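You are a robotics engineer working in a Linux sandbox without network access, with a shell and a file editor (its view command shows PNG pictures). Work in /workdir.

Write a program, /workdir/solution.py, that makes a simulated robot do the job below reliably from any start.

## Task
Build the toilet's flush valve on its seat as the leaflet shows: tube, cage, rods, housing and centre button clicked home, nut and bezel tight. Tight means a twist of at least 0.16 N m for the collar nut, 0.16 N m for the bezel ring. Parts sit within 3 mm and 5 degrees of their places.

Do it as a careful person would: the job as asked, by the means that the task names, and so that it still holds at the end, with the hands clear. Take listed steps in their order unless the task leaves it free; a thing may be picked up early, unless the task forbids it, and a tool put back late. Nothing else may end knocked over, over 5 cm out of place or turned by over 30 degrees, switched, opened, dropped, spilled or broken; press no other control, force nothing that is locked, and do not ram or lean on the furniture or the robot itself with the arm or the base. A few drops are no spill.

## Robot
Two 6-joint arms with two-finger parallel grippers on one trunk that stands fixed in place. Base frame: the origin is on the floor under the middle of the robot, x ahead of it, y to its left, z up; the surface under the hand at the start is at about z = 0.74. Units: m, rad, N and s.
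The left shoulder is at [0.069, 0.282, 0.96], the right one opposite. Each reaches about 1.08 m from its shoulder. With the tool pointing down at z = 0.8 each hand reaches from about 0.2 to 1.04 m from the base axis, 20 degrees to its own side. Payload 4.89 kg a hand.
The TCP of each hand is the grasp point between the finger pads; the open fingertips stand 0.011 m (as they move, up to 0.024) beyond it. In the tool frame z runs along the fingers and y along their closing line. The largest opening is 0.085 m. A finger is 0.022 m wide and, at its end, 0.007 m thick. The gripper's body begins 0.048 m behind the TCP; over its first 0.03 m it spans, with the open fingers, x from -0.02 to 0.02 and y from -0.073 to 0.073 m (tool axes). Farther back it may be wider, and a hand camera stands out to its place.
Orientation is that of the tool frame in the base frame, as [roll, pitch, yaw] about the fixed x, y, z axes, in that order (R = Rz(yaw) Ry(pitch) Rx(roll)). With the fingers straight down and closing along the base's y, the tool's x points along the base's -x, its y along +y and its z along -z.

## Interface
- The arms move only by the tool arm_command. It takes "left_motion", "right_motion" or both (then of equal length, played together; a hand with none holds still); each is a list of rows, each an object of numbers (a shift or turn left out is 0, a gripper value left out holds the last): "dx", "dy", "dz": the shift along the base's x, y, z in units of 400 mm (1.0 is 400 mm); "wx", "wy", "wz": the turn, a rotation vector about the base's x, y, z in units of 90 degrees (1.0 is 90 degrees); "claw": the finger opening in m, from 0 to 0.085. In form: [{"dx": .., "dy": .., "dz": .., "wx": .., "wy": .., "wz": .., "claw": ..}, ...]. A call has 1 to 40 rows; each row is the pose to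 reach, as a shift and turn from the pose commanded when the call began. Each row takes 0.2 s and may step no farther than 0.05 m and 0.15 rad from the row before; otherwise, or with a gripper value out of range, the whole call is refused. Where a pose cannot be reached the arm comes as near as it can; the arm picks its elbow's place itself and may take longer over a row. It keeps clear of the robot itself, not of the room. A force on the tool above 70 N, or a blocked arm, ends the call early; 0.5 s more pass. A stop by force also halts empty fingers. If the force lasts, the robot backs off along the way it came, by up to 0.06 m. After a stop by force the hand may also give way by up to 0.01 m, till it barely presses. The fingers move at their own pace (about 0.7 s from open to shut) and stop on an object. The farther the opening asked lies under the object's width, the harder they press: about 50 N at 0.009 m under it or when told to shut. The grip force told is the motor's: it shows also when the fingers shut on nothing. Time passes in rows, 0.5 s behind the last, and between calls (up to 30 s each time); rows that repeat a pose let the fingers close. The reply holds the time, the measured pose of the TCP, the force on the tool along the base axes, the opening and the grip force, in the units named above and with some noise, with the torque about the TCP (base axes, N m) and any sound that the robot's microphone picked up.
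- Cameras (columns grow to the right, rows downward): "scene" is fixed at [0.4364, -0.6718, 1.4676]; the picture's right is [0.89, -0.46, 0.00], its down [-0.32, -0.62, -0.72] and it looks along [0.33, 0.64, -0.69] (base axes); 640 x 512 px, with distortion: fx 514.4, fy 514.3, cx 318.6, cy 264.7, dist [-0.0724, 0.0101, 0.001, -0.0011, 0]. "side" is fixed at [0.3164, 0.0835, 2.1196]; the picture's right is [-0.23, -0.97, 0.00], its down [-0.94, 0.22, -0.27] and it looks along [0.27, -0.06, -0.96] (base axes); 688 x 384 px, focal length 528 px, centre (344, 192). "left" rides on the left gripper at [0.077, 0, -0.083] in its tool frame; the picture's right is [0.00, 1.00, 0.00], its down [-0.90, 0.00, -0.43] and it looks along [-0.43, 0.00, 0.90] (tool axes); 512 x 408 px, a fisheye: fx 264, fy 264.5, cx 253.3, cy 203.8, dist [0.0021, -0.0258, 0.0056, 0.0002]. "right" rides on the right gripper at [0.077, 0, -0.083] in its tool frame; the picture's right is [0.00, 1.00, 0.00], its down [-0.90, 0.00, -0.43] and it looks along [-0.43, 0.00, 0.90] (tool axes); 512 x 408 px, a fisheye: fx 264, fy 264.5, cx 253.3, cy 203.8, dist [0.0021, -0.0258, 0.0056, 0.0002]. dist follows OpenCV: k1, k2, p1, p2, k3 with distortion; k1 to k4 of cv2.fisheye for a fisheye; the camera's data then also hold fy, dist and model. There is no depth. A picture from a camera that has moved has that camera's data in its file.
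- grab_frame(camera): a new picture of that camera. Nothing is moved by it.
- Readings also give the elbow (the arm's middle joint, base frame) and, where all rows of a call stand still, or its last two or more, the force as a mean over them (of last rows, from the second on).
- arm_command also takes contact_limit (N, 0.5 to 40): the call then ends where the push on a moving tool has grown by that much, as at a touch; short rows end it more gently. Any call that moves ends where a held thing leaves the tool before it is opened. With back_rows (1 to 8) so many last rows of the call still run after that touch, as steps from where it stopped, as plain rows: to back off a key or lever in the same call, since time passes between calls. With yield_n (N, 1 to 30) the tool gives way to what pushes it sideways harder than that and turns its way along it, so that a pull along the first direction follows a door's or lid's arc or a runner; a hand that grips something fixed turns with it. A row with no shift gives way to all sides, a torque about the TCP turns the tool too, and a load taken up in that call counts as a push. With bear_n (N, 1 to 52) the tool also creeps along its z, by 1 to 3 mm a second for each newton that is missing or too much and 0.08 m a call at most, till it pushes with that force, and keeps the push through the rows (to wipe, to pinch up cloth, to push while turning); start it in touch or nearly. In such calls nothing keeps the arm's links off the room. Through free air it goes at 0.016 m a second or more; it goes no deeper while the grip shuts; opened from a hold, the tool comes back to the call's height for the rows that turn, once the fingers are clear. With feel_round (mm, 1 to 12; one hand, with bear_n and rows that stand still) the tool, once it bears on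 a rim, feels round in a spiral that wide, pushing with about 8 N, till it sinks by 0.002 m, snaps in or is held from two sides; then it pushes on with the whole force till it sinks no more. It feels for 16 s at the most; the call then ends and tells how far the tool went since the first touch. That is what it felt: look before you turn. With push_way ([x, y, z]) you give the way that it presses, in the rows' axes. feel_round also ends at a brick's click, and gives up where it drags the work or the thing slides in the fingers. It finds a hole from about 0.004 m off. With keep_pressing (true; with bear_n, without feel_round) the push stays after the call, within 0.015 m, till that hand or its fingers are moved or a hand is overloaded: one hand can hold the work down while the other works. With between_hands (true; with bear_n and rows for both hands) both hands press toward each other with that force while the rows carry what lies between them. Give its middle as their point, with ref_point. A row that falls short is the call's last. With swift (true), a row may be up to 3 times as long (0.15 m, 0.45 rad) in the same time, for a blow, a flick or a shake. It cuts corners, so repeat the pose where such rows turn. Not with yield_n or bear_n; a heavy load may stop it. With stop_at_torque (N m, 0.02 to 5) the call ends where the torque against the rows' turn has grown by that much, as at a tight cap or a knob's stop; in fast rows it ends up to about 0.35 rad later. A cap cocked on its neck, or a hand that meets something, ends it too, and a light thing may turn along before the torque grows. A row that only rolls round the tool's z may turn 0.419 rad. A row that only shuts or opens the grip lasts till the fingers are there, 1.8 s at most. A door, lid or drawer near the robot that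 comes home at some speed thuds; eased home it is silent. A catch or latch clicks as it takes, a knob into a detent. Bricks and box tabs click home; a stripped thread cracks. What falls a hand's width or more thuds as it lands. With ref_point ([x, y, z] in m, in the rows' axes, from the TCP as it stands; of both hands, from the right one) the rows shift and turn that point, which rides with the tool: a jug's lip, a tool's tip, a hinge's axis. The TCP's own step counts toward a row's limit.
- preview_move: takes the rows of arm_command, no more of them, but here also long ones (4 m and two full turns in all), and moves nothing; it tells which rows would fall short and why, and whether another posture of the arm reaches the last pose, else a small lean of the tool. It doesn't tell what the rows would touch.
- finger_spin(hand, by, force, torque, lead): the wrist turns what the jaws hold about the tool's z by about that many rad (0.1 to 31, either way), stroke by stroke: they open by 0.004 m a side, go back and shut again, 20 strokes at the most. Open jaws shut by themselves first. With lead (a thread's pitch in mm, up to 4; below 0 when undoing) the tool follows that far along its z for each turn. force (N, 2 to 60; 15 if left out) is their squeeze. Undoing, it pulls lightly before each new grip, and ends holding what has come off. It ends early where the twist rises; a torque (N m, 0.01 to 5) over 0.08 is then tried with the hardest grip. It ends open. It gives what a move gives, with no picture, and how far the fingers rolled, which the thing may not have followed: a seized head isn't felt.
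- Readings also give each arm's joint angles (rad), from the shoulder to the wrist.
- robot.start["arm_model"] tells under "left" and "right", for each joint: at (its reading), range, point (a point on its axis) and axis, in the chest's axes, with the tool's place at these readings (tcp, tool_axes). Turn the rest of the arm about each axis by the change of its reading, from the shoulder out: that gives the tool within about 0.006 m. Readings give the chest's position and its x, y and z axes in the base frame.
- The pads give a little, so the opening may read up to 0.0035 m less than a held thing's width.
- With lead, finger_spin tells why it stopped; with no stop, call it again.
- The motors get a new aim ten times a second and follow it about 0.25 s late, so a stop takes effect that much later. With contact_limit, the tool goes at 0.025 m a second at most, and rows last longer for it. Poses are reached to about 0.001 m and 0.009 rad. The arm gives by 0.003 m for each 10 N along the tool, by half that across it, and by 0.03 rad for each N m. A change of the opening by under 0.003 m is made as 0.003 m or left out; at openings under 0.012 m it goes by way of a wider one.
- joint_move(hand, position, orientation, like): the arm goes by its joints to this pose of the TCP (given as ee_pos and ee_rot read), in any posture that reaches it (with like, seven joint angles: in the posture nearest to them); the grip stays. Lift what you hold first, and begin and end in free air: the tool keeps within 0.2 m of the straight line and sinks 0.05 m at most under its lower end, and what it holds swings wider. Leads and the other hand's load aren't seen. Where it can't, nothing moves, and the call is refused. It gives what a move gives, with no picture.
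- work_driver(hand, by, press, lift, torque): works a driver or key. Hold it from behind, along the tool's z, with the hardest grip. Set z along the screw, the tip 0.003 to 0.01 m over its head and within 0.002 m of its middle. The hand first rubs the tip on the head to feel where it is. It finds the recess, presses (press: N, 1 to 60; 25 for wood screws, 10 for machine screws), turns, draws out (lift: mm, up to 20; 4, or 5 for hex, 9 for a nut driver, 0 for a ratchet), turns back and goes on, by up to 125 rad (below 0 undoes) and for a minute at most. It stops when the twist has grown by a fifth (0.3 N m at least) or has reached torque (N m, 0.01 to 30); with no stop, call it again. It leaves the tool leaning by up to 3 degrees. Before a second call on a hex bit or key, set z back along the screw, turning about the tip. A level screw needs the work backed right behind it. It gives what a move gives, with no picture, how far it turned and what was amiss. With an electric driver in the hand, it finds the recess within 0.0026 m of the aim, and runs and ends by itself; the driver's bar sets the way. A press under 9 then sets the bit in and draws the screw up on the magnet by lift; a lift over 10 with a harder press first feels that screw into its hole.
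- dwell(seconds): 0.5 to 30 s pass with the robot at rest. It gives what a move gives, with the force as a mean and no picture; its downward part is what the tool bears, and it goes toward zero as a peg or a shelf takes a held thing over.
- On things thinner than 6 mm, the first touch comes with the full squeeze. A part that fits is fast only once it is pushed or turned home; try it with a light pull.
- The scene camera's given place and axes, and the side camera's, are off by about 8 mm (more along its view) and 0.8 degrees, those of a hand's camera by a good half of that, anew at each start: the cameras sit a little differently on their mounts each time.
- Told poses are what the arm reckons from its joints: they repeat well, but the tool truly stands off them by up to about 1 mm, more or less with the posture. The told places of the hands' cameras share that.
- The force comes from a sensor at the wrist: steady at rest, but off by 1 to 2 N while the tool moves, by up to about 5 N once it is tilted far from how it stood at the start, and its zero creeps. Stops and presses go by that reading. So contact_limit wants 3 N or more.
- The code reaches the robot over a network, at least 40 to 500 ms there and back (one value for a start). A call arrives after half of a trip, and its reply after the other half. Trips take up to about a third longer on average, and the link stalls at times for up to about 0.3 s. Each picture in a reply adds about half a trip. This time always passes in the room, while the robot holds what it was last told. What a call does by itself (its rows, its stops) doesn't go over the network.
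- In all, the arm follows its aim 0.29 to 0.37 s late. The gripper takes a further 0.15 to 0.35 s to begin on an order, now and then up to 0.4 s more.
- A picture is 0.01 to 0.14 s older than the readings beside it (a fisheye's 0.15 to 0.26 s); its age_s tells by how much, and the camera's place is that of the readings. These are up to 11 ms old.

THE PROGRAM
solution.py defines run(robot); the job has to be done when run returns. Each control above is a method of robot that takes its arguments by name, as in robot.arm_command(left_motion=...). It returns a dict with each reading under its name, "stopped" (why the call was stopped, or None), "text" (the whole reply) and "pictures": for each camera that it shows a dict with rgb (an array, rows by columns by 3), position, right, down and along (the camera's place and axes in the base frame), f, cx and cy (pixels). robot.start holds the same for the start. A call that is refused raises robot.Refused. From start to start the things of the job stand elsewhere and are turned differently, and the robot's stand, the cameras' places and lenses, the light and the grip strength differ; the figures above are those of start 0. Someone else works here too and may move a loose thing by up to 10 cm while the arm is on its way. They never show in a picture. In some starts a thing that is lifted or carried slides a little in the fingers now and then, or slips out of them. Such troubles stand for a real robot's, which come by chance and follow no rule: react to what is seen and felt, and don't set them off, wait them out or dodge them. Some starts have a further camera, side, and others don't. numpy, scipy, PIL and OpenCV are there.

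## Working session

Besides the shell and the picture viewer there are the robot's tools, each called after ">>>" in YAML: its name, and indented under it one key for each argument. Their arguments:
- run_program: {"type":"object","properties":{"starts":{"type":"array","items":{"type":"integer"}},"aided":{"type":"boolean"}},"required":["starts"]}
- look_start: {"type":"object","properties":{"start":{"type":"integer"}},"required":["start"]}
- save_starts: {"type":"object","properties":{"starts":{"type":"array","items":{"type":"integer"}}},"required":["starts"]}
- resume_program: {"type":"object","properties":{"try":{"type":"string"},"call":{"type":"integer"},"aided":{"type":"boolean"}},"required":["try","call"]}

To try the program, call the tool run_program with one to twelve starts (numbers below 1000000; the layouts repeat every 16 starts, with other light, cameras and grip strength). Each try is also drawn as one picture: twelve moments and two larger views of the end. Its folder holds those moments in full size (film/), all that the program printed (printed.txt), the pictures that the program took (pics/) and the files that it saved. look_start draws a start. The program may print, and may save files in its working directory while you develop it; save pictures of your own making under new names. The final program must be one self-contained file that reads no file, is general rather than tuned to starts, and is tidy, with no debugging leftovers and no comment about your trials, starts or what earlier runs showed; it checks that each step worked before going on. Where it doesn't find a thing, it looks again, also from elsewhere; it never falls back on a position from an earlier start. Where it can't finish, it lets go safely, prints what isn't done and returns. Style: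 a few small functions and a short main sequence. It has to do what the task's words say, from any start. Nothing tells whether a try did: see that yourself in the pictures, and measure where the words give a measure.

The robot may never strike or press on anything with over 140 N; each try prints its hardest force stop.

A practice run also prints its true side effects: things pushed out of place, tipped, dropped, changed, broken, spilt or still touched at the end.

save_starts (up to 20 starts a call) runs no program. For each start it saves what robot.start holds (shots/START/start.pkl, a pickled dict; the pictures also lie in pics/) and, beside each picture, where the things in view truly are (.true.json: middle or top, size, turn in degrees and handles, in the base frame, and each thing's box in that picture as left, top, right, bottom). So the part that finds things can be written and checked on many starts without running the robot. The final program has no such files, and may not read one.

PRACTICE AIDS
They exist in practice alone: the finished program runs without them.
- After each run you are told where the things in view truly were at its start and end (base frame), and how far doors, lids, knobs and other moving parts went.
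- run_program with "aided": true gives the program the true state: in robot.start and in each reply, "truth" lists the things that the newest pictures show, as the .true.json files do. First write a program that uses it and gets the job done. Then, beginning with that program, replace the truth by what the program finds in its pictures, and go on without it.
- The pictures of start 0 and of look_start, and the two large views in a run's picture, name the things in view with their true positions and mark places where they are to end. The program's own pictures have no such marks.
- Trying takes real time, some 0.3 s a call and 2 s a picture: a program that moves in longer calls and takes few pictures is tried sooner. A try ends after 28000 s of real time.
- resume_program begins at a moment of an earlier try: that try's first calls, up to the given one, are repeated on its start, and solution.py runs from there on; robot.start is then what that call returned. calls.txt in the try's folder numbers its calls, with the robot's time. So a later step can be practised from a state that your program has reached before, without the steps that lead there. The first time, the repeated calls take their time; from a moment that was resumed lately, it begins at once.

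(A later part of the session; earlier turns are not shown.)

```bash
cd /workdir; ls; cat build.sh; wc -l src/*.py tmp/devhead.py
```

```text
build.sh
dev.py
geo.py
lib0.py
pics
runs
shots
solution.py
src
start0
tmp
#!/bin/bash
cd /workdir; cat src/*.py tmp/devhead.py $1 > solution.py; python -c "import solution"
  255 src/00_geom.py
   51 src/05_parts.py
  157 src/10_vision.py
  114 src/15_survey.py
  142 src/20_hand.py
  128 src/30_bench.py
  106 src/40_plan.py
  228 src/50_job.py
   62 tmp/devhead.py
 1243 total
```

```bash
cd /workdir; cat src/00_geom.py src/05_parts.py
```

```text
"""Builds the toilet's flush valve on its seat, in the order of the leaflet.

Lengths are in mm, angles in rad, forces in N; poses are 4 x 4 matrices in the base frame.
Things are found by fitting their outlines to the pictures of the two hand cameras.
"""
import itertools
import re
from dataclasses import dataclass, replace
from functools import cached_property, lru_cache

import cv2
import numpy as np
from numpy.linalg import inv, norm
from scipy.optimize import least_squares
from scipy.spatial.transform import Rotation

TABLE = 740.0


class Failed(Exception):
    """A step could not be done."""


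# ---------------------------------------------------------------- poses

def twist(v):
    """Pose (or stack of poses) from a shift and a rotation vector."""
    v = np.asarray(v, float)
    out = np.zeros(v.shape[:-1] + (4, 4))
    out[..., :3, :3] = Rotation.from_rotvec(v[..., 3:]).as_matrix()
    out[..., :3, 3] = v[..., :3]
    out[..., 3, 3] = 1
    return out


def pose(x=0, y=0, z=0, yaw=0, pitch=0):
    return twist([x, y, z, 0, 0, yaw]) @ twist([0, 0, 0, 0, pitch, 0])


def tool_pose(x, y, z, yaw=0, lean=0):
    """Fingers down; at yaw 0 the camera is on the robot's side, and a lean above 0 brings it to the top."""
    return pose(x, y, z, yaw, np.pi + lean)


def raised(frame, height):
    return pose(z=height) @ frame


def level(frame):
    """The frame with the same origin and the base's axes."""
    return pose(*frame[:3, 3])


def apply(frame, points):
    return points @ np.swapaxes(frame[..., :3, :3], -1, -2) + frame[..., None, :3, 3]


def turn_vector(frame):
    return Rotation.from_matrix(frame[:3, :3]).as_rotvec()


def heading(vector):
    return np.arctan2(vector[1], vector[0])


def wrap(angle):
    return (angle + np.pi) % (2 * np.pi) - np.pi


def grid(*axes):
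    return np.stack(np.meshgrid(*axes, indexing="ij"), -1).reshape(-1, len(axes))


# ---------------------------------------------------------------- shapes

def circle(z, radius, x=0):
    angle = np.linspace(0, 2 * np.pi, int(np.clip(2.5 * radius, 20, 64)), endpoint=False)
    cos, sin = np.cos(angle), np.sin(angle)
    return np.c_[x + radius * cos, radius * sin, z + 0 * cos, -sin, cos, 0 * cos]


def segment(a, b):
    a, step = np.array(a, float), np.subtract(b, a)
    count = int(np.clip(norm(step) / 3, 2, 20))
    return np.c_[a + np.outer((np.arange(count) + 0.5) / count, step), np.tile(step / norm(step), (count, 1))]


def span(start, way, low, high):
    """The stretch of the rays start + t * way that lies between low and high, for one coordinate."""
    way = np.where(abs(way) < 1e-9, 1e-9, way)
    a, b = (low - start) / way, (high - start) / way
    return np.minimum(a, b), np.maximum(a, b)


@dataclass(frozen=True)
class Shape:
    """A solid, z up from its foot. Edges are rows of a point and its tangent."""
    rings: tuple = ()   # (z from, z to, inner radius, outer radius, x)
    boxes: tuple = ()   # (x from, x to, y from, y to, z from, z to)
    marks: tuple = ()   # circles on its faces: (z, radius, x)

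    def __add__(self, other):
        return Shape(self.rings + other.rings, self.boxes + other.boxes, self.marks + other.marks)

    def shifted(self, dx, dz):
        return Shape(tuple((a + dz, b + dz, inner, outer, x + dx) for a, b, inner, outer, x in self.rings),
                     tuple((a + dx, b + dx, c, d, e + dz, f + dz) for a, b, c, d, e, f in self.boxes),
                     tuple((z + dz, radius, x + dx) for z, radius, x in self.marks))

    @cached_property
    def height(self):
        return max([ring[1] for ring in self.rings] + [box[5] for box in self.boxes])

    @cached_property
    def creases(self):
        """The edges that stay in place whichever side they are seen from."""
        def solid(z, radius, x):
            return any(a < z < b and inner < radius < outer and at == x for a, b, inner, outer, at in self.rings)
        rims = {(z, r, ring[4]) for ring in self.rings for z in ring[:2] for r in ring[2:4] if r}
        edges = [circle(z, r, x) for z, r, x in sorted(rims)
                 if sum(solid(z + dz, r + dr, x) for dz in (-0.1, 0.1) for dr in (-0.1, 0.1)) % 2]
        edges += [circle(*mark) for mark in self.marks]
        for x0, x1, y0, y1, _, top in self.boxes:
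            corners = [(x0, y0, top), (x1, y0, top), (x1, y1, top), (x0, y1, top)]
            edges += [segment(corners[i - 1], corners[i]) for i in range(4)]
        return np.vstack(edges)

    def outline(self, eye):
        """The edges and the silhouettes that are seen from eye."""
        edges = [self.creases]
        for low, high, _, radius, x in self.rings:
            away = np.hypot(eye[0] - x, eye[1])
            if away > 1.2 * radius and high - low > 8:
                for angle in heading((eye[0] - x, eye[1])) + np.array([-1, 1]) * np.arccos(radius / away):
                    at = (x + radius * np.cos(angle), radius * np.sin(angle))
                    edges.append(segment((*at, low), (*at, high)))
        edges = np.vstack(edges)
        return edges[~self.hides(edges[:, :3], eye)]

    def hides(self, points, eye, skin=0.15):
        """Which of the points this solid, less its skin, hides from eye."""
        way = eye - points
        hidden = np.zeros(len(points), bool)
        for low, high, inner, outer, x in self.rings:
            enter, leave = np.clip(span(points[:, 2], way[:, 2], low + skin, high - skin), 0, 1)
            start, flat = points[:, :2] - (x, 0), way[:, :2]
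            nearest = np.clip(-(start * flat).sum(1) / ((flat ** 2).sum(1) + 1e-9), enter, leave)
            least, *ends = (norm(start + t[:, None] * flat, axis=1) for t in (nearest, enter, leave))
            hidden |= (enter < leave) & (least < outer - skin) & (np.maximum(*ends) > (inner and inner + skin))
        for box in self.boxes:
            enter, leave = np.clip(span(points, way, np.add(box[::2], skin), np.subtract(box[1::2], skin)), 0, 1)
            hidden |= enter.max(1) < leave.min(1)
        return hidden

    def distance(self, points, far=12):
        """The least distance of the points from this solid, up to far; below 0 inside it."""
        points = points[((points > self.bounds[0] - far) & (points < self.bounds[1] + far)).all(1)]
        if not len(points):
            return far
        beyond = [np.maximum(box[::2] - points, points - box[1::2]) for box in self.boxes]
        for low, high, inner, outer, x in self.rings:
            radius, z = np.hypot(points[:, 0] - x, points[:, 1]), points[:, 2]
            beyond.append(np.stack([np.maximum(radius - outer, (inner or -outer) - radius), low - z, z - high], 1))
        beyond = np.vstack(beyond)
        return min(far, (norm(np.maximum(beyond, 0), axis=1) + np.minimum(beyond.max(1), 0)).min())

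    @cached_property
    def bounds(self):
        return self.hull.min(0), self.hull.max(0)

    @cached_property
    def filled(self):
        return Shape(tuple((low, high, 0, outer, x) for low, high, _, outer, x in self.rings), self.boxes)

    @cached_property
    def hull(self):
        """Points on its outside, for testing clearance."""
        points = [circle(z, outer, x)[::2, :3] for low, high, _, outer, x in self.rings
                  for z in np.linspace(low, high, 2 + int((high - low) / 25))]
        points += [grid(*(np.linspace(a, b, min(2 + int((b - a) / 16), 9)) for a, b in zip(box[::2], box[1::2])))
                   for box in self.boxes]
        return np.vstack(points)


def turned(*rings, marks=()):
    return Shape(rings=tuple((*ring, 0) for ring in rings), marks=marks)


def spacing(shape, frame, others):
    """The least distance from a solid to the others, which are (shape, pose) pairs."""
    own = apply(frame, shape.hull)
    theirs = np.vstack([apply(at, other.hull) for other, at in others])
    return min([shape.distance(apply(inv(frame), theirs))]
               + [other.distance(apply(inv(at), own)) for other, at in others if other.boxes])


def crowded(shape, frame, others):
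    """Whether a solid, seen from above, lies in one of the others."""
    middle = apply(frame, np.array([[0, 0, shape.height / 2]]))[0]
    plumb = grid(middle[:1], middle[1:2], TABLE + np.arange(2, 60, 6))
    return any(other.filled.distance(apply(inv(at), plumb)) < 6 for other, at in others)


SEAT = turned((34, 37, 0, 46), (37, 43, 24, 43.3), (43, 49, 24, 36.5)) + Shape(
    boxes=((-85, 85, -62, 62, 22, 34),), marks=((34, 8, 66.4), (34, 8, -66.4)))
HOLDER = Shape(boxes=((-65, 65, -28, 28, 0, 22),))
LEAFLET = Shape(boxes=((0, 150, -225, 225, 0, 315),))
ROD = turned((0, 69, 0, 5.9), (69, 82.6, 0, 4))
ROD_X = 37
SHAPES = {
    "seat": SEAT,
    "holder": HOLDER,
    "leaflet": LEAFLET,
    "seal disc": turned((0, 6, 0, 23), (6, 10, 0, 32), (10, 24, 14.3, 18.1)),
    "overflow tube": turned((0, 168, 11.4, 13.8), marks=((158.2, 13.8, 0), (163, 13.8, 0))),
    "ring float": turned((0, 30, 14.7, 27.9)),
    "valve cage": turned((0, 68, 37, 40.6), (68, 71, 14.6, 40.6), (71, 92, 14.6, 20.5)) + Shape(
        rings=((68, 84, 6.3, 9.5, ROD_X), (68, 84, 6.3, 9.5, -ROD_X))),
    "first rod": ROD,
    "second rod": ROD,
    "slider weight": turned((0, 22, 6.3, 14.3)),
    "stop collar": turned((0, 16, 6.3, 10.9)),
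    "small float": turned((0, 32, 6.3, 14.3)),
    "top bridge": Shape(boxes=((-50, 50, -21, 21, 0, 10),), marks=((10, 14.8, 0), (10, 4.8, ROD_X), (10, 4.8, -ROD_X))),
    "collar nut": turned((0, 12, 14.1, 20.1)),
    "button housing": turned((0, 12.3, 14, 17.5), (12.3, 16.5, 0, 25.5), (16.5, 32, 22.3, 25.5)),
    "ring button": turned((0, 15.7, 10.4, 21.8), (15.7, 28, 10.4, 19.3)),
    "centre button": turned((0, 38, 0, 10)),
    "bezel ring": turned((0, 10, 25.5, 28.4), (10, 13, 19.9, 28.4)),
}

CAMERA = twist([77, 0, -83, 0, -0.4451, 0]) @ pose(yaw=np.pi / 2)
WRIST = Shape(rings=((-200, -100, 0, 39, 0), (-300, -200, 0, 58, 0)),
              boxes=((-59, -33, -19, 19, -122, -84), (66, 101, -14, 14, -118, -84)))


def fingertip(gap):
    """How far the fingertips stand beyond the TCP."""
    return np.interp(gap, (0, 20, 40, 60, 70, 85), (24.1, 24.2, 22.6, 18.8, 16.2, 11.1))


@lru_cache(maxsize=None)
def gripper(gap):
    """Fingers and palm in the tool frame, at an opening in whole mm."""
    pad, tip = gap / 2, fingertip(gap)
    finger = ((-11, 11, pad, pad + 7, tip - 8, tip), (-11, 11, pad, pad + 14, tip - 38, tip - 8),
              (-20, 20, pad, pad + 30, tip - 52, tip - 35))
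    other = tuple((a, b, -d, -c, e, f) for a, b, c, d, e, f in finger)
    return Shape(boxes=finger + other + ((-20, 20, -73, 73, -100, -48),))



@lru_cache(maxsize=None)
def whole_hand(gap):
    return gripper(gap) + WRIST


# ---------------------------------------------------------------- the leaflet

@dataclass(frozen=True)
class Part:
    name: str
    mate: str               # what it goes into or over
    foot: float             # height of its foot over the table once it is home
    width: float            # where it is gripped
    floor: float            # the fingertips stay this far over its foot
    joint: str = "rests"    # or "clicks" or "screws"
    x: float = 0            # its place toward the green dot
    leans: tuple = (0, -0.2, 0.2, -0.4)     # of the hand against its axis, the best first
    turns: tuple = ()       # of the hand about its axis, where it is not round
    slides: tuple = (0,)    # how far it may be left to slide down

    @property
    def shape(self):
        return SHAPES[self.name]

    @property
    def way(self):
        """How far it travels once its foot has come to the top of its mate."""
        return sum(part.foot for part in PARTS if part.name == self.mate) + SHAPES[self.mate].height - self.foot


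PARTS = (
    Part("seal disc", "seat", 44, 36.2, 11.5),
    Part("overflow tube", "seal disc", 54, 27.6, 135, "clicks"),
    Part("ring float", "overflow tube", 68, 55.8, 4, leans=(1.0, 0.68), slides=(0, 26)),
    Part("valve cage", "overflow tube", 43, 41, 73, "clicks", leans=(0.62, 0.7, -0.62),
         turns=tuple(grid((0, np.pi), np.linspace(-0.9, 0.9, 9)).sum(1))),
    Part("first rod", "valve cage", 117.5, 11.8, 49, "clicks", ROD_X),
    Part("second rod", "valve cage", 117.5, 11.8, 49, "clicks", -ROD_X),
    Part("slider weight", "second rod", 127, 28.6, 9, x=-ROD_X),
    Part("stop collar", "first rod", 127, 21.8, 5, x=ROD_X),
    Part("small float", "first rod", 143, 28.6, 14, x=ROD_X),
    Part("top bridge", "overflow tube", 186, 42, 2, turns=(0, np.pi)),
    Part("collar nut", "overflow tube", 196, 40.4, 5.5, "screws"),
    Part("button housing", "overflow tube", 210, 51, 15, "clicks"),
    Part("ring button", "button housing", 226, 38.2, 17.5),
    Part("centre button", "ring button", 226, 20, 29.5, "clicks", leans=(np.pi / 2, 1.35, 1.8)),
    Part("bezel ring", "ring button", 231, 57.5, 3, "screws"),
)
IN_HOLDER = {"overflow tube": 42, "second rod": -6, "first rod": -48}
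TWO_ENDED = ("seat", "holder", "valve cage", "top bridge")
COLOURS = {"seal disc": (2, -1, -1), "ring float": (1, 0, -1), "slider weight": (-1, 0, 1), "stop collar": (2, 1, -3),
           "small float": (-1, 2, -1), "top bridge": (-2, 1, 1), "holder": (1, 0, -1)}
PRESSED = {"overflow tube": (168, 16), "valve cage": (71, 50), "first rod": (82.6, 0), "second rod": (82.6, 0),
           "button housing": (32, 41), "centre button": (38, 0)}    # the face that the fingertips push on, and their opening
```

```bash
cd /workdir; cat src/10_vision.py src/15_survey.py
```

```text
# ---------------------------------------------------------------- pictures

def edge_field(image):
    """Per pixel: the edge's strength, from 0 to 1, at twice the angle of its normal."""
    image = cv2.GaussianBlur(image, (0, 0), 0.7)
    dx, dy = (cv2.Sobel(image, -1, i, 1 - i) / 8 for i in (1, 0))
    xx, yy, xy = (dx * dx).sum(2), (dy * dy).sum(2), (dx * dy).sum(2)
    grain = np.median((xx + yy)[::4, ::4][image[::4, ::4].sum(2) > 0])
    return (xx - yy + 2j * xy) / (xx + yy + 5 * grain + 10)


class View:
    """One picture of a hand's fisheye camera."""

    def __init__(self, hand, picture):
        self.hand, self.lens = hand, picture
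        self.rgb = picture["rgb"].astype(np.float32)
        self.smooth = cv2.GaussianBlur(self.rgb, (0, 0), 0.6)
        self.told = twist(np.r_[1000 * np.array(picture["position"]), 0, 0, 0])
        self.told[:3, :3] = Rotation.from_matrix(np.array([picture[k] for k in ("right", "down", "along")]).T).as_matrix()
        self.tool = self.told @ inv(CAMERA)
        self.fingers = gripper(round(hand.gap))

    @property
    def camera(self):
        return self.told @ self.hand.mount

    @cached_property
    def field(self):
        return edge_field(self.rgb)

    def pixels(self, points, camera=None):
        x, y, z = np.moveaxis(apply(inv(self.camera if camera is None else camera), points), -1, 0)
        off = np.hypot(x, y) + 1e-9
        angle = np.arctan2(off, z)
        scale = angle * np.polyval([*self.lens["dist"][::-1], 1], np.minimum(angle, 1.4) ** 2) / off
        return np.stack([self.lens["cx"] + self.lens["f"] * scale * x, self.lens["cy"] + self.lens["fy"] * scale * y], -1)

    def framed(self, pixels):
        off = pixels - (self.lens["cx"], self.lens["cy"])
        return (abs(off) < np.array(self.rgb.shape[1::-1]) / 2 - 8).all(-1) & (norm(off, axis=-1) < 262)

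    def sees(self, points, others=()):
        """Which points are in the picture, hidden neither by the hand nor by the others: (shape, pose) pairs."""
        seen = self.framed(self.pixels(points))
        for shape, frame, skin in [(self.fingers, self.tool, -1)] + [(*other, 0.15) for other in others]:
            local = apply(inv(frame), np.vstack([points, self.camera[:3, 3]]))
            seen &= ~shape.hides(local[:-1], local[-1], skin)
        return seen

    def outline(self, shape, frame, others=()):
        edges = shape.outline((inv(frame) @ self.camera)[:3, 3])
        return edges[self.sees(apply(frame, edges[:, :3]), others)]

    def trace(self, edges, frames):
        """Pixels and unit normals of the edges of a thing at one pose or a stack of poses."""
        at = self.pixels(apply(frames, edges[:, :3]))
        along = self.pixels(apply(frames, edges[:, :3] + 0.1 * edges[:, 3:])) - at
        return at, along[..., ::-1] * (1, -1) / (norm(along, axis=-1, keepdims=True) + 1e-9)

    def match(self, edges, frames):
        """How well each edge lies on an edge of the picture, at each pose: 1 at best, about 0 by chance."""
        at, normal = self.trace(edges, frames)
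        column, row = np.moveaxis(np.rint(at).astype(int).clip(0, np.array(self.rgb.shape[1::-1]) - 1), -1, 0)
        return (self.field[row, column] * (normal @ (1, -1j)) ** 2).real

    def sample(self, pixels):
        pixels = pixels.astype(np.float32)
        return cv2.remap(self.smooth, pixels[..., 0], pixels[..., 1], cv2.INTER_CUBIC)

    def nearest_edges(self, at, normal, reach):
        """Along each normal, the offset of the best edge within reach pixels, and a weight for it."""
        steps = np.arange(-reach - 1, reach + 1.01, 0.25)
        line = at[:, None] + steps[:, None] * normal[:, None]
        profile = sum(self.sample(line + side * normal[:, None, ::-1] * (1, -1)) for side in (-1, 0, 1)) / 3
        slope, steps = norm(profile[:, 6:] - profile[:, :-6], axis=2), steps[3:-3]
        before, here, after = slope[:, :-2], slope[:, 1:-1], slope[:, 2:]
        peaks = here * (here >= before) * (here >= after) * np.exp(-(steps[1:-1] / reach) ** 2)
        best = np.arange(len(at)), peaks.argmax(1)
        bend = np.minimum(before[best] - 2 * here[best] + after[best], -1e-3)
        offset = steps[1:-1][best[1]] + np.clip((before[best] - after[best]) / bend, -1, 1) / 8
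        return np.c_[offset, peaks[best] ** 2 / (peaks[best] ** 2 + 12 ** 2)]

    def colour(self, points):
        return np.median(self.sample(self.pixels(points)[None])[0], axis=0)


def refine(views, shape, start, slack, pivot=None, others=()):
    """Fits a pose to the nearest edges; slack is how far it is likely to be off along and about the axes of pivot."""
    pivot = start if pivot is None else pivot
    axes = np.diag(slack)[np.flatnonzero(slack)]
    x = np.zeros(len(axes))

    def placed(x):
        return pivot @ twist(x @ axes) @ inv(pivot) @ start

    for reach in (3, 2, 1.5, 1.5):
        rows = [np.zeros((0, len(x) + 2))]
        for view in views:
            edges = view.outline(shape, placed(x), others)
            if len(edges):
                at, normal = view.trace(edges, placed(x))
                nudged = view.pixels(apply(placed(x + 0.01 * np.eye(len(x))), edges[:, :3]))
                rows.append(np.c_[((nudged - at) * normal).sum(-1).T / 0.01, view.nearest_edges(at, normal, reach)])
        rows = np.vstack(rows)
        slopes, offsets, weights, step = rows[:, :-2], rows[:, -2], rows[:, -1], 0 * x
        for _ in range(6):
            trust = weights / (1 + ((offsets - slopes @ step) / (reach / 3)) ** 2)
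            step = np.linalg.solve(slopes.T * trust @ slopes + np.eye(len(x)), slopes.T @ (trust * offsets) - x)
        x = x + step
    return placed(x)


def quality(views, shape, frame, others=()):
    """The share of the outline that lies right on edges of the pictures."""
    hits = [np.zeros(5)]
    for view in views:
        edges = view.outline(shape, frame, others)
        if len(edges):
            offsets = view.nearest_edges(*view.trace(edges, frame), 1.5)[:, 0]
            hits.append(view.match(edges, frame) * np.exp(-(offsets / 0.9) ** 2))
    return np.concatenate(hits).mean()


def search(view, shape, start, ranges, pivot=None, others=()):
    """The best pose on a grid; ranges holds (half width, step) for axes 0 to 5 of pivot."""
    pivot = start if pivot is None else pivot
    edges = view.outline(shape, start, others)
    if len(edges) < 15:
        return start
    axes = [np.arange(-round(half / step), round(half / step) + 1) * step
            for half, step in (ranges.get(axis, (0, 1)) for axis in range(6))]
    frames = pivot @ twist(grid(*axes)) @ inv(pivot) @ start
    edges = edges[::1 + len(edges) // 200]
    scores = np.concatenate([view.match(edges, frames[i:i + 1000]).mean(1) for i in range(0, len(frames), 1000)])
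    return frames[scores.argmax()]



def calibrate(views, seat):
    """Finds how the camera sits on its mount from several views of the seat; returns the seat's pose."""
    views = [view for view in views if view.sees(apply(seat, SEAT.creases[:, :3])).mean() > 0.85]
    fits = [refine([view], SEAT, search(view, SEAT, seat, {0: (18, 1.2), 1: (18, 1.2), 5: (0.06, 0.015)}),
                   (3, 3, 6, 0.015, 0.015, 0.015)) for view in views]
    points = SEAT.creases[::8, :3]
    seen = [(view, points[shown], view.pixels(apply(fit, points[shown])))
            for view, fit in zip(views, fits) for shown in [view.sees(apply(fit, points))]]
    slack = np.array([3, 3, 6, 0.008, 0.008, 0.008, 10, 10, 0.3, 0, 0, 0.1])

    def misfit(x):
        mount, frame = twist((x * slack)[:6]), seat @ twist((x * slack)[6:])
        return np.concatenate([(view.pixels(apply(frame, own), view.told @ mount) - at).ravel() for view, own, at in seen] + [x / 2])

    solution = least_squares(misfit, np.zeros(12), loss="soft_l1", f_scale=0.5)
    views[0].hand.mount = twist((solution.x * slack)[:6])
    return seat @ twist((solution.x * slack)[6:])

# ---------------------------------------------------------------- the table from above

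class Survey:
    """Pictures laid together into plans of the table, one for each height."""
    STEP = 1.5

    def __init__(self, views, screens=()):
        self.views, self.screens, self.layers = views, screens, {}
        eyes = np.array([view.camera[:2, 3] for view in views])
        self.X, self.Y = (np.arange(low, high, self.STEP) for low, high in zip(eyes.min(0) - (130, 220), eyes.max(0) + (260, 220)))

    def layer(self, height):
        """Edge field and colour at a height over the table."""
        if height not in self.layers:
            size = len(self.X), len(self.Y)
            field, colour, total = np.zeros(size, np.complex64), np.zeros((*size, 3), np.float32), np.zeros(size, np.float32)
            for view in self.views:
                eye = view.camera[:3, 3]
                reach = 0.85 * (eye[2] - TABLE - height)
                window = tuple(slice(*np.searchsorted(axis, (at - reach, at + reach))) for axis, at in zip((self.X, self.Y), eye))
                xs, ys = self.X[window[0]], self.Y[window[1]]
                if min(len(xs), len(ys)) < 16:
                    continue
                points = grid(xs, ys, [TABLE + height]).reshape(len(xs), len(ys), 3)
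                at = view.pixels(points).astype(np.float32)
                plan = cv2.remap(view.rgb, at[..., 0], at[..., 1], cv2.INTER_LINEAR)
                coarse = points[::6, ::6]
                seen = view.sees(coarse.reshape(-1, 3), self.screens).reshape(coarse.shape[:2]).astype(np.float32)
                weight = cv2.resize(cv2.erode(seen, np.ones((3, 3))), plan.shape[1::-1])
                weight *= np.clip(1.6 - 1.6 * norm(points[..., :2] - eye[:2], axis=-1) / reach, 0, 1)
                field[window] += weight * edge_field(plan)
                colour[window] += weight[..., None] * plan
                total[window] += weight
            self.layers[height] = field / (total + 0.1), (colour / (total[..., None] + 1e-6)).astype(np.uint8)
        return self.layers[height]

    def scores(self, edges, frame):
        """The match of the edges, turned and raised by frame, at every place of the table."""
        edges = np.c_[apply(frame, edges[:, :3]), edges[:, 3:] @ frame[:3, :3].T]
        out = np.zeros((len(self.X), len(self.Y)), np.float32)
        heights = 2 * np.rint(edges[:, 2] / 2).astype(int)
        for height in set(heights):
            own = edges[heights == height]
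            cells = np.rint(own[:, :2] / self.STEP).astype(int)
            half = abs(cells).max()
            kernel = np.zeros((2 * half + 1,) * 2, np.complex64)
            np.add.at(kernel, tuple((cells + half).T), (own[:, 3:5] @ (-1, 1j)) ** 2)
            field = self.layer(height)[0]
            out += cv2.filter2D(field.real, -1, kernel.real) + cv2.filter2D(field.imag, -1, kernel.imag)
        return out / len(edges)

    def candidates(self, shape, rest, yaws, others):
        """The poses, clear of the others, at which a shape that rests in this way matches best."""
        edges = shape.outline(inv(rest)[:3] @ (0, 0, 300, 1))
        scores = np.array([self.scores(edges, pose(yaw=yaw) @ rest) for yaw in yaws])
        best, found = scores.max(0), []
        for _ in range(40):
            i, j = np.unravel_index(best.argmax(), best.shape)
            cv2.circle(best, (int(j), int(i)), 8, -1, -1)
            frame = pose(self.X[i], self.Y[j], TABLE, yaws[scores[:, i, j].argmax()]) @ rest
            if not crowded(shape, frame, others):
                found.append(frame)
            if len(found) == 5:
                break
        return found

    def leaflet(self, seat):
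        """The pose of the leaflet, from its lower edge, which runs across the table behind the seat."""
        edges = np.vstack([segment((0, y, 1), (0, y + 60, 1)) for y in range(-210, 210, 60)])
        yaws = np.arange(-0.2, 0.21, 0.01)
        scores = np.array([self.scores(edges, pose(yaw=yaw)) for yaw in yaws])
        scores[:, abs(self.X - seat[0, 3] - 270) > 90] = 0
        k, i, j = np.unravel_index(scores.argmax(), scores.shape)
        return pose(self.X[i] - 3, self.Y[j], TABLE, yaws[k], 0.52)

    def sightings(self, name, rest, others=()):
        """Where a thing that rests in this way may be, clear of the others, as (quality, pose)."""
        shape, found = SHAPES[name], []
        yaws = np.arange(0, np.pi, 0.1) if name in TWO_ENDED or rest[2, 2] < 0.5 else [0]
        for frame in self.candidates(shape, rest, yaws, others):
            views = sorted(self.views, key=lambda view: norm((view.camera - frame)[:2, 3] + (50, 0)))[:3]
            frame = refine(views, shape, frame, (2, 2, 0, 0, 0, 0.05 * (len(yaws) > 1)), level(frame), others)
            if coloured(views, name, frame):
                found.append((quality(views, shape, frame, others), frame))
        return found


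def coloured(views, name, frame):
    """Whether the thing at this pose has the hue that goes with its name."""
    if name not in COLOURS:
        return True
    hue = np.array(COLOURS[name]) / norm(COLOURS[name])
    shape, hits = SHAPES[name], []
    for view in views:
        edges = view.outline(shape, frame)
        if len(edges):
            at, normal = view.trace(edges, frame)
            colours = view.sample(np.stack([at - 1.5 * normal, at + 1.5 * normal]))
            tints = colours - colours.mean(-1, keepdims=True)
            hits.append(np.mean(tints @ hue > np.maximum(0.75 * norm(tints, axis=-1), 22)))
    return max(hits, default=0) > 0.3


def greenness(views, frame, others=()):
    """Above 0 where the pictures show the centre button's green end at the top of this pose, below 0 where at its foot."""
    vote = 0
    for view, (z, sign) in itertools.product(views, ((SHAPES["centre button"].height, 1), (0, -1))):
        eye, points = (inv(frame) @ view.camera)[:3, 3] - (0, 0, z), apply(frame, circle(z, 2.5)[:, :3])
        facing = sign * eye[2] / norm(eye)
        if facing > 0.25 and view.sees(points, others).all():
            colour = view.colour(points)
            vote += sign * facing * (colour @ (-0.5, 1, -0.5) / (colour.mean() + 10) - 0.2 * facing)
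    return vote
```

```bash
cd /workdir; cat src/20_hand.py src/30_bench.py
```

```text
# ---------------------------------------------------------------- arms

def line(start, goal, step=40, long_way=False):
    """Tool poses from start to goal that speed up and slow down gently, at most step apart.

    The long way turns the other way round the upright.
    """
    swing = wrap(heading(goal[:, 1]) - heading(start[:, 1]))
    swing -= long_way * np.copysign(2 * np.pi, swing)
    tilt, shift = turn_vector(pose(yaw=-swing) @ goal @ inv(start)), (goal - start)[:3, 3]
    count = int(1.5 * max(norm(shift) / step, (abs(swing) + norm(tilt)) / 0.14)) + 2
    share = np.arange(1, count + 1)[:, None] / count
    share = share ** 2 * (3 - 2 * share)
    frames = twist(share * (0, 0, 0, 0, 0, swing)) @ twist(share * np.r_[0, 0, 0, tilt]) @ start
    frames[:, :3, 3] = start[:3, 3] + share * shift
    return list(frames)


def lowest(shape, frame):
    return apply(frame, shape.hull)[:, 2].min()


class Hand:
    def __init__(self, robot, side):
        self.robot, self.side = robot, side
        self.sign = 1 if side == "left" else -1
        self.base = 1000 * np.add(robot.start["chest position"], robot.start["arm_model"][side]["point"][0])
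        self.rest = tool_pose(450, self.sign * 500, TABLE + 340)
        self.mount = np.eye(4)
        self.load, self.held = None, None   # the part it holds, and that part's pose in the tool frame
        self.clicks = 0                     # clicks heard to take in its calls, less those heard to come undone
        self.read(robot.start)

    def read(self, reply):
        self.reply = reply
        self.pose = twist(np.r_[1000 * np.array(reply[self.side + "_ee_pos"]),
                                Rotation.from_euler("xyz", reply[self.side + "_ee_rot"]).as_rotvec()])
        self.force = np.array(reply[self.side + "_force"])
        self.gap = 1000 * reply[self.side + "_finger_gap"]
        sounds = "".join(re.findall(r"heard:.*", reply.get("text", "")))
        self.clicks += sounds.count("snap") - sounds.count("pop")
        if self.load and (self.gap < self.load.width - 4 or "left the tool" in reply["text"]):
            lost, self.load = self.load, None
            raise Failed(f"the {lost.name} slipped out of the fingers")

    def hang(self, tool):
        """How far the hand and its load reach below the TCP."""
        solids = [(whole_hand(40), tool)] + ([(self.load.shape, tool @ self.held)] if self.load else [])
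        return tool[2, 3] - min(lowest(*solid) for solid in solids)

    def wrist(self, tools):
        """For tool poses: the wrist's centre, the axis of its middle joint (not of unit length) and the forearm's end."""
        centre = tools[..., :3, 3] - 242 * tools[..., :3, 2]
        x, y, _ = np.moveaxis(centre - self.base, -1, 0)
        pan = np.arctan2(y, x) + self.sign * np.arcsin(133 / np.maximum(np.hypot(x, y), 133))
        across = np.stack([-np.sin(pan), np.cos(pan), 0 * pan], -1)
        axis = np.cross(tools[..., :3, 2], across)
        return centre, axis, centre - 100 * axis / norm(axis, axis=-1, keepdims=True) + self.sign * 127 * across

    def bones(self, tool):
        """Points along the middle of the wrist and the forearm."""
        centre, axis, end = self.wrist(tool)
        way = end - self.base
        out, rise = norm(way), np.array([0, 0, 1]) - way * way[2] / (way @ way)
        along = (out ** 2 + 425 ** 2 - 392 ** 2) / (2 * out)
        elbow = self.base + way * along / out + rise / norm(rise) * np.sqrt(max(425 ** 2 - along ** 2, 0))
        joints = centre, centre - 100 * axis / norm(axis), end, elbow
        return np.vstack([np.linspace(a, b, 8) for a, b in zip(joints, joints[1:])])

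    def roll(self, tools):
        """How far the tool can turn about its z before its last joint is in the middle of its range."""
        return np.arctan2(*(-(self.wrist(tools)[1] * tools[..., :3, i]).sum(-1) for i in (1, 0)))

    def reaches(self, tools):
        """Whether the arm can go through these poses, one after the other, well within its limits."""
        tools = np.array(tools)
        centre, axis, end = self.wrist(tools)
        stretch = norm(end - self.base, axis=1)
        return bool(stretch.max() < 805 and stretch.min() > 190 and centre[:, 0].min() > 230
                    and norm(axis, axis=1).min() > 0.45 and abs(np.unwrap(self.roll(tools))).max() < 3.0)

    def drawn_in(self, tools):
        """The poses, with those beyond the arm's length drawn in toward the shoulder."""
        tools = np.array(tools)
        for _ in range(5):
            way = self.wrist(tools)[2] - self.base
            excess = np.maximum(norm(way, axis=1) - 803, 0)
            tools[:, :2, 3] -= way[:, :2] * (excess / norm(way[:, :2], axis=1))[:, None]
        return list(tools)

    def route(self, start, goal, heights):
        """Poses up from start, across and down to goal, at the two given heights; None if there is no such way."""
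        high = [raised(frame, max(height - frame[2, 3], 0)) for frame, height in zip((start, goal), heights)]
        for long_way in (False, True):
            frames = self.drawn_in(line(start, high[0]) + line(*high, long_way=long_way) + line(high[1], goal))
            if self.reaches(frames[2:]):
                return frames

    def send(self, frames, gap=None, wait=0, **options):
        """Runs the tool through the poses, the fingers going to gap after wait of them; tells whether it got to the last."""
        start = self.pose
        for first in range(0, len(frames), 40):
            rows = []
            for index, frame in enumerate(frames[first:first + 40], first):
                shift, turn = (frame - start)[:3, 3] / 400, turn_vector(frame @ inv(start)) / (np.pi / 2)
                rows.append(dict(zip(("dx", "dy", "dz", "wx", "wy", "wz"), map(float, (*shift, *turn)))))
                if gap is not None and index >= wait:
                    rows[-1]["claw"] = float(np.clip(gap, 0, 85)) / 1000
            self.read(self.robot.arm_command(**{self.side + "_motion": rows}, **options))
            if self.reply["stopped"]:
                return False
            start = frame
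        return True

    def move(self, goal, gap=None, step=40, **options):
        return self.send(line(self.pose, goal, step) + [goal] * 2, gap, **options)

    def creep(self, goal, step=4, limit=6):
        """Goes slowly to goal and stops at a touch; tells whether it got there."""
        return self.move(goal, step=step, contact_limit=limit)

    def press(self, force):
        """Pushes down until the force is reached; the arm gives by up to half a mm for each N."""
        self.creep(raised(self.pose, -force / 2 - 4), 1.8, force)

    def bear(self, frames, force, **options):
        """Runs through the poses while it bears down; this leaves the arm's aim some mm below the tool."""
        return self.send(frames, bear_n=force, push_way=[0, 0, -1], **options)

    def grip(self, gap):
        self.send([self.pose] * 2, gap)

    def let_go(self, spare=7):
        self.load = None
        self.grip(self.gap + spare)

    def look(self):
        view = View(self, self.robot.grab_frame(camera=self.side)["pictures"][self.side])
        self.pose = view.tool
        return view


# ---------------------------------------------------------------- the bench

def lying(shape):
    """How a round part rests on its side, with its middle over the origin."""
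    return pose(-shape.height / 2, 0, max(ring[3] for ring in shape.rings), pitch=np.pi / 2)


def reversed_(shape, frame):
    """The same place, with the ends changed over."""
    return frame @ twist([0, 0, shape.height, np.pi, 0, 0])


def in_holder(holder, name):
    return holder @ pose(IN_HOLDER[name], 0, 6)


class Bench:
    """The two hands, and where every thing was last seen."""

    def __init__(self, robot):
        self.hands = [Hand(robot, side) for side in ("left", "right")]
        self.at, self.built = {}, []

    def solids(self, *left_out):
        return [(SHAPES[name], frame) for name, frame in self.at.items() if name not in left_out]

    def ceiling(self, *left_out):
        """The height at which a hand passes over everything but the leaflet."""
        return 18 + max([TABLE + 180 * (len(self.at) < 3)]
                        + [apply(frame, shape.hull)[:, 2].max() for shape, frame in self.solids("leaflet", *left_out)])

    def home(self, part):
        return self.at["seat"] @ pose(part.x, 0, part.foot)

    def unclicked(self):
        """How many of the built parts' clicks have not been heard to take."""
        return sum(name in PRESSED for name in self.built) - sum(hand.clicks for hand in self.hands)

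    def find(self, survey, names):
        """Notes those of the named things that the survey shows, the surest first."""
        standing = [name for name in names if name in IN_HOLDER and "holder" in names]
        found = []
        for name in set(names) - set(standing):
            rest = lying(SHAPES[name]) if name == "centre button" else pose()
            for fit, frame in survey.sightings(name, rest, self.solids()):
                if name == "holder" and standing:
                    for way in (frame, frame @ pose(yaw=np.pi)):
                        fits = [quality(survey.views, SHAPES[own], in_holder(way, own)) for own in standing]
                        found.append((min(fit, 2 * np.mean(fits)), name, way))
                else:
                    found.append((fit, name, frame))
        for fit, name, frame in sorted(found, key=lambda entry: -entry[0]):
            if fit > 0.22 and name not in self.at and not crowded(SHAPES[name], frame, self.solids()):
                self.at[name] = frame
                if name == "centre button" and greenness(survey.views, frame, self.solids(name)) < 0:
                    self.at[name] = reversed_(SHAPES[name], frame)
                if name == "holder":
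                    self.at.update({own: in_holder(frame, own) for own in standing})

    def find_all(self, survey):
        for _ in range(2):
            self.find(survey, [name for name in SHAPES if name not in self.at])

    def travel(self, hand, goal, gap=None):
        """Takes a hand up, over everything and down to goal, with the other hand out of the way."""
        for other in self.hands:
            if other is not hand and abs(other.pose - other.rest).max() > 5:
                self.over(other, other.rest, 85)
        self.over(hand, goal, gap)

    def over(self, hand, goal, gap=None):
        ceiling = self.ceiling()
        frames = hand.route(hand.pose, goal, [ceiling + hand.hang(frame) for frame in (hand.pose, goal)])
        if frames is None or not hand.send(frames + [goal] * 2, gap, 1 + np.argmax([frame[2, 3] > ceiling + 20 for frame in frames])):
            raise Failed(f"the {hand.side} hand could not get where it had to")

    def view_from(self, hand, x, y, z, yaw=0):
        """A picture from about this place, leaning as far as the reach needs; none if it is out of reach."""
        for lean in (0, -0.15, -0.3, -0.45):
            goal = tool_pose(x, y, z, yaw, lean)
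            if hand.reaches([goal]):
                self.travel(hand, goal, 85)
                return [hand.look()]
        return []

    def sweep(self, hand, shift=0):
        """Pictures of this hand's half of the table."""
        x, y = self.at["seat"][:2, 3] + shift
        height = max(TABLE + 260, self.ceiling() + 15)
        return [view for dx, dy in ((-80, 130), (50, 130), (190, 130), (190, 380), (50, 380), (-80, 380))
                for view in self.view_from(hand, x + dx, y + hand.sign * dy, height)]


def find_seat(bench):
    for hand, x, y in zip(bench.hands * 2, (640, 640, 520, 780), (40, -120, 160, -40)):
        views = bench.view_from(hand, x, y, TABLE + 310)
        fit, frame = max(Survey(views).sightings("seat", pose()), key=lambda entry: entry[0], default=(0, None))
        if fit > 0.33:
            return frame
    raise Failed("the seat was not found")


def look_round(bench):
    """Finds the seat, calibrates both cameras on it and finds all the other things."""
    bench.at["seat"] = find_seat(bench)
    x, y = bench.at["seat"][:2, 3]
    close, wide = [], []
    for hand in bench.hands:
        close = [view for yaw, z in ((-1.5, 155), (0, 155), (1.5, 155), (2.2 * hand.sign, 200), (-2.7 * hand.sign, 200))
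                 for view in bench.view_from(hand, x, y, TABLE + z, yaw)]
        wide += bench.sweep(hand)
        bench.at["seat"] = calibrate(close + [view for view in wide if view.hand is hand], bench.at["seat"])
    dots = [np.median([view.colour(apply(bench.at["seat"], np.array([[at, 0, 34]]))) for view in close], axis=0)
            for at in (66.4, -66.4)]
    if (dots[0] - dots[1]) @ (0, 1, -1) < 0:
        bench.at["seat"] = bench.at["seat"] @ pose(yaw=np.pi)
    survey = Survey(wide)
    bench.at["leaflet"] = survey.leaflet(bench.at["seat"])
    bench.find_all(survey)


def look_again(bench, shift):
    """Finds all the loose things anew."""
    views = [view for hand in bench.hands for view in bench.sweep(hand, shift)]
    bench.at = {name: frame for name, frame in bench.at.items() if name in ("seat", "leaflet", *bench.built)}
    bench.find_all(Survey(views, bench.solids("seat", "leaflet")))
```

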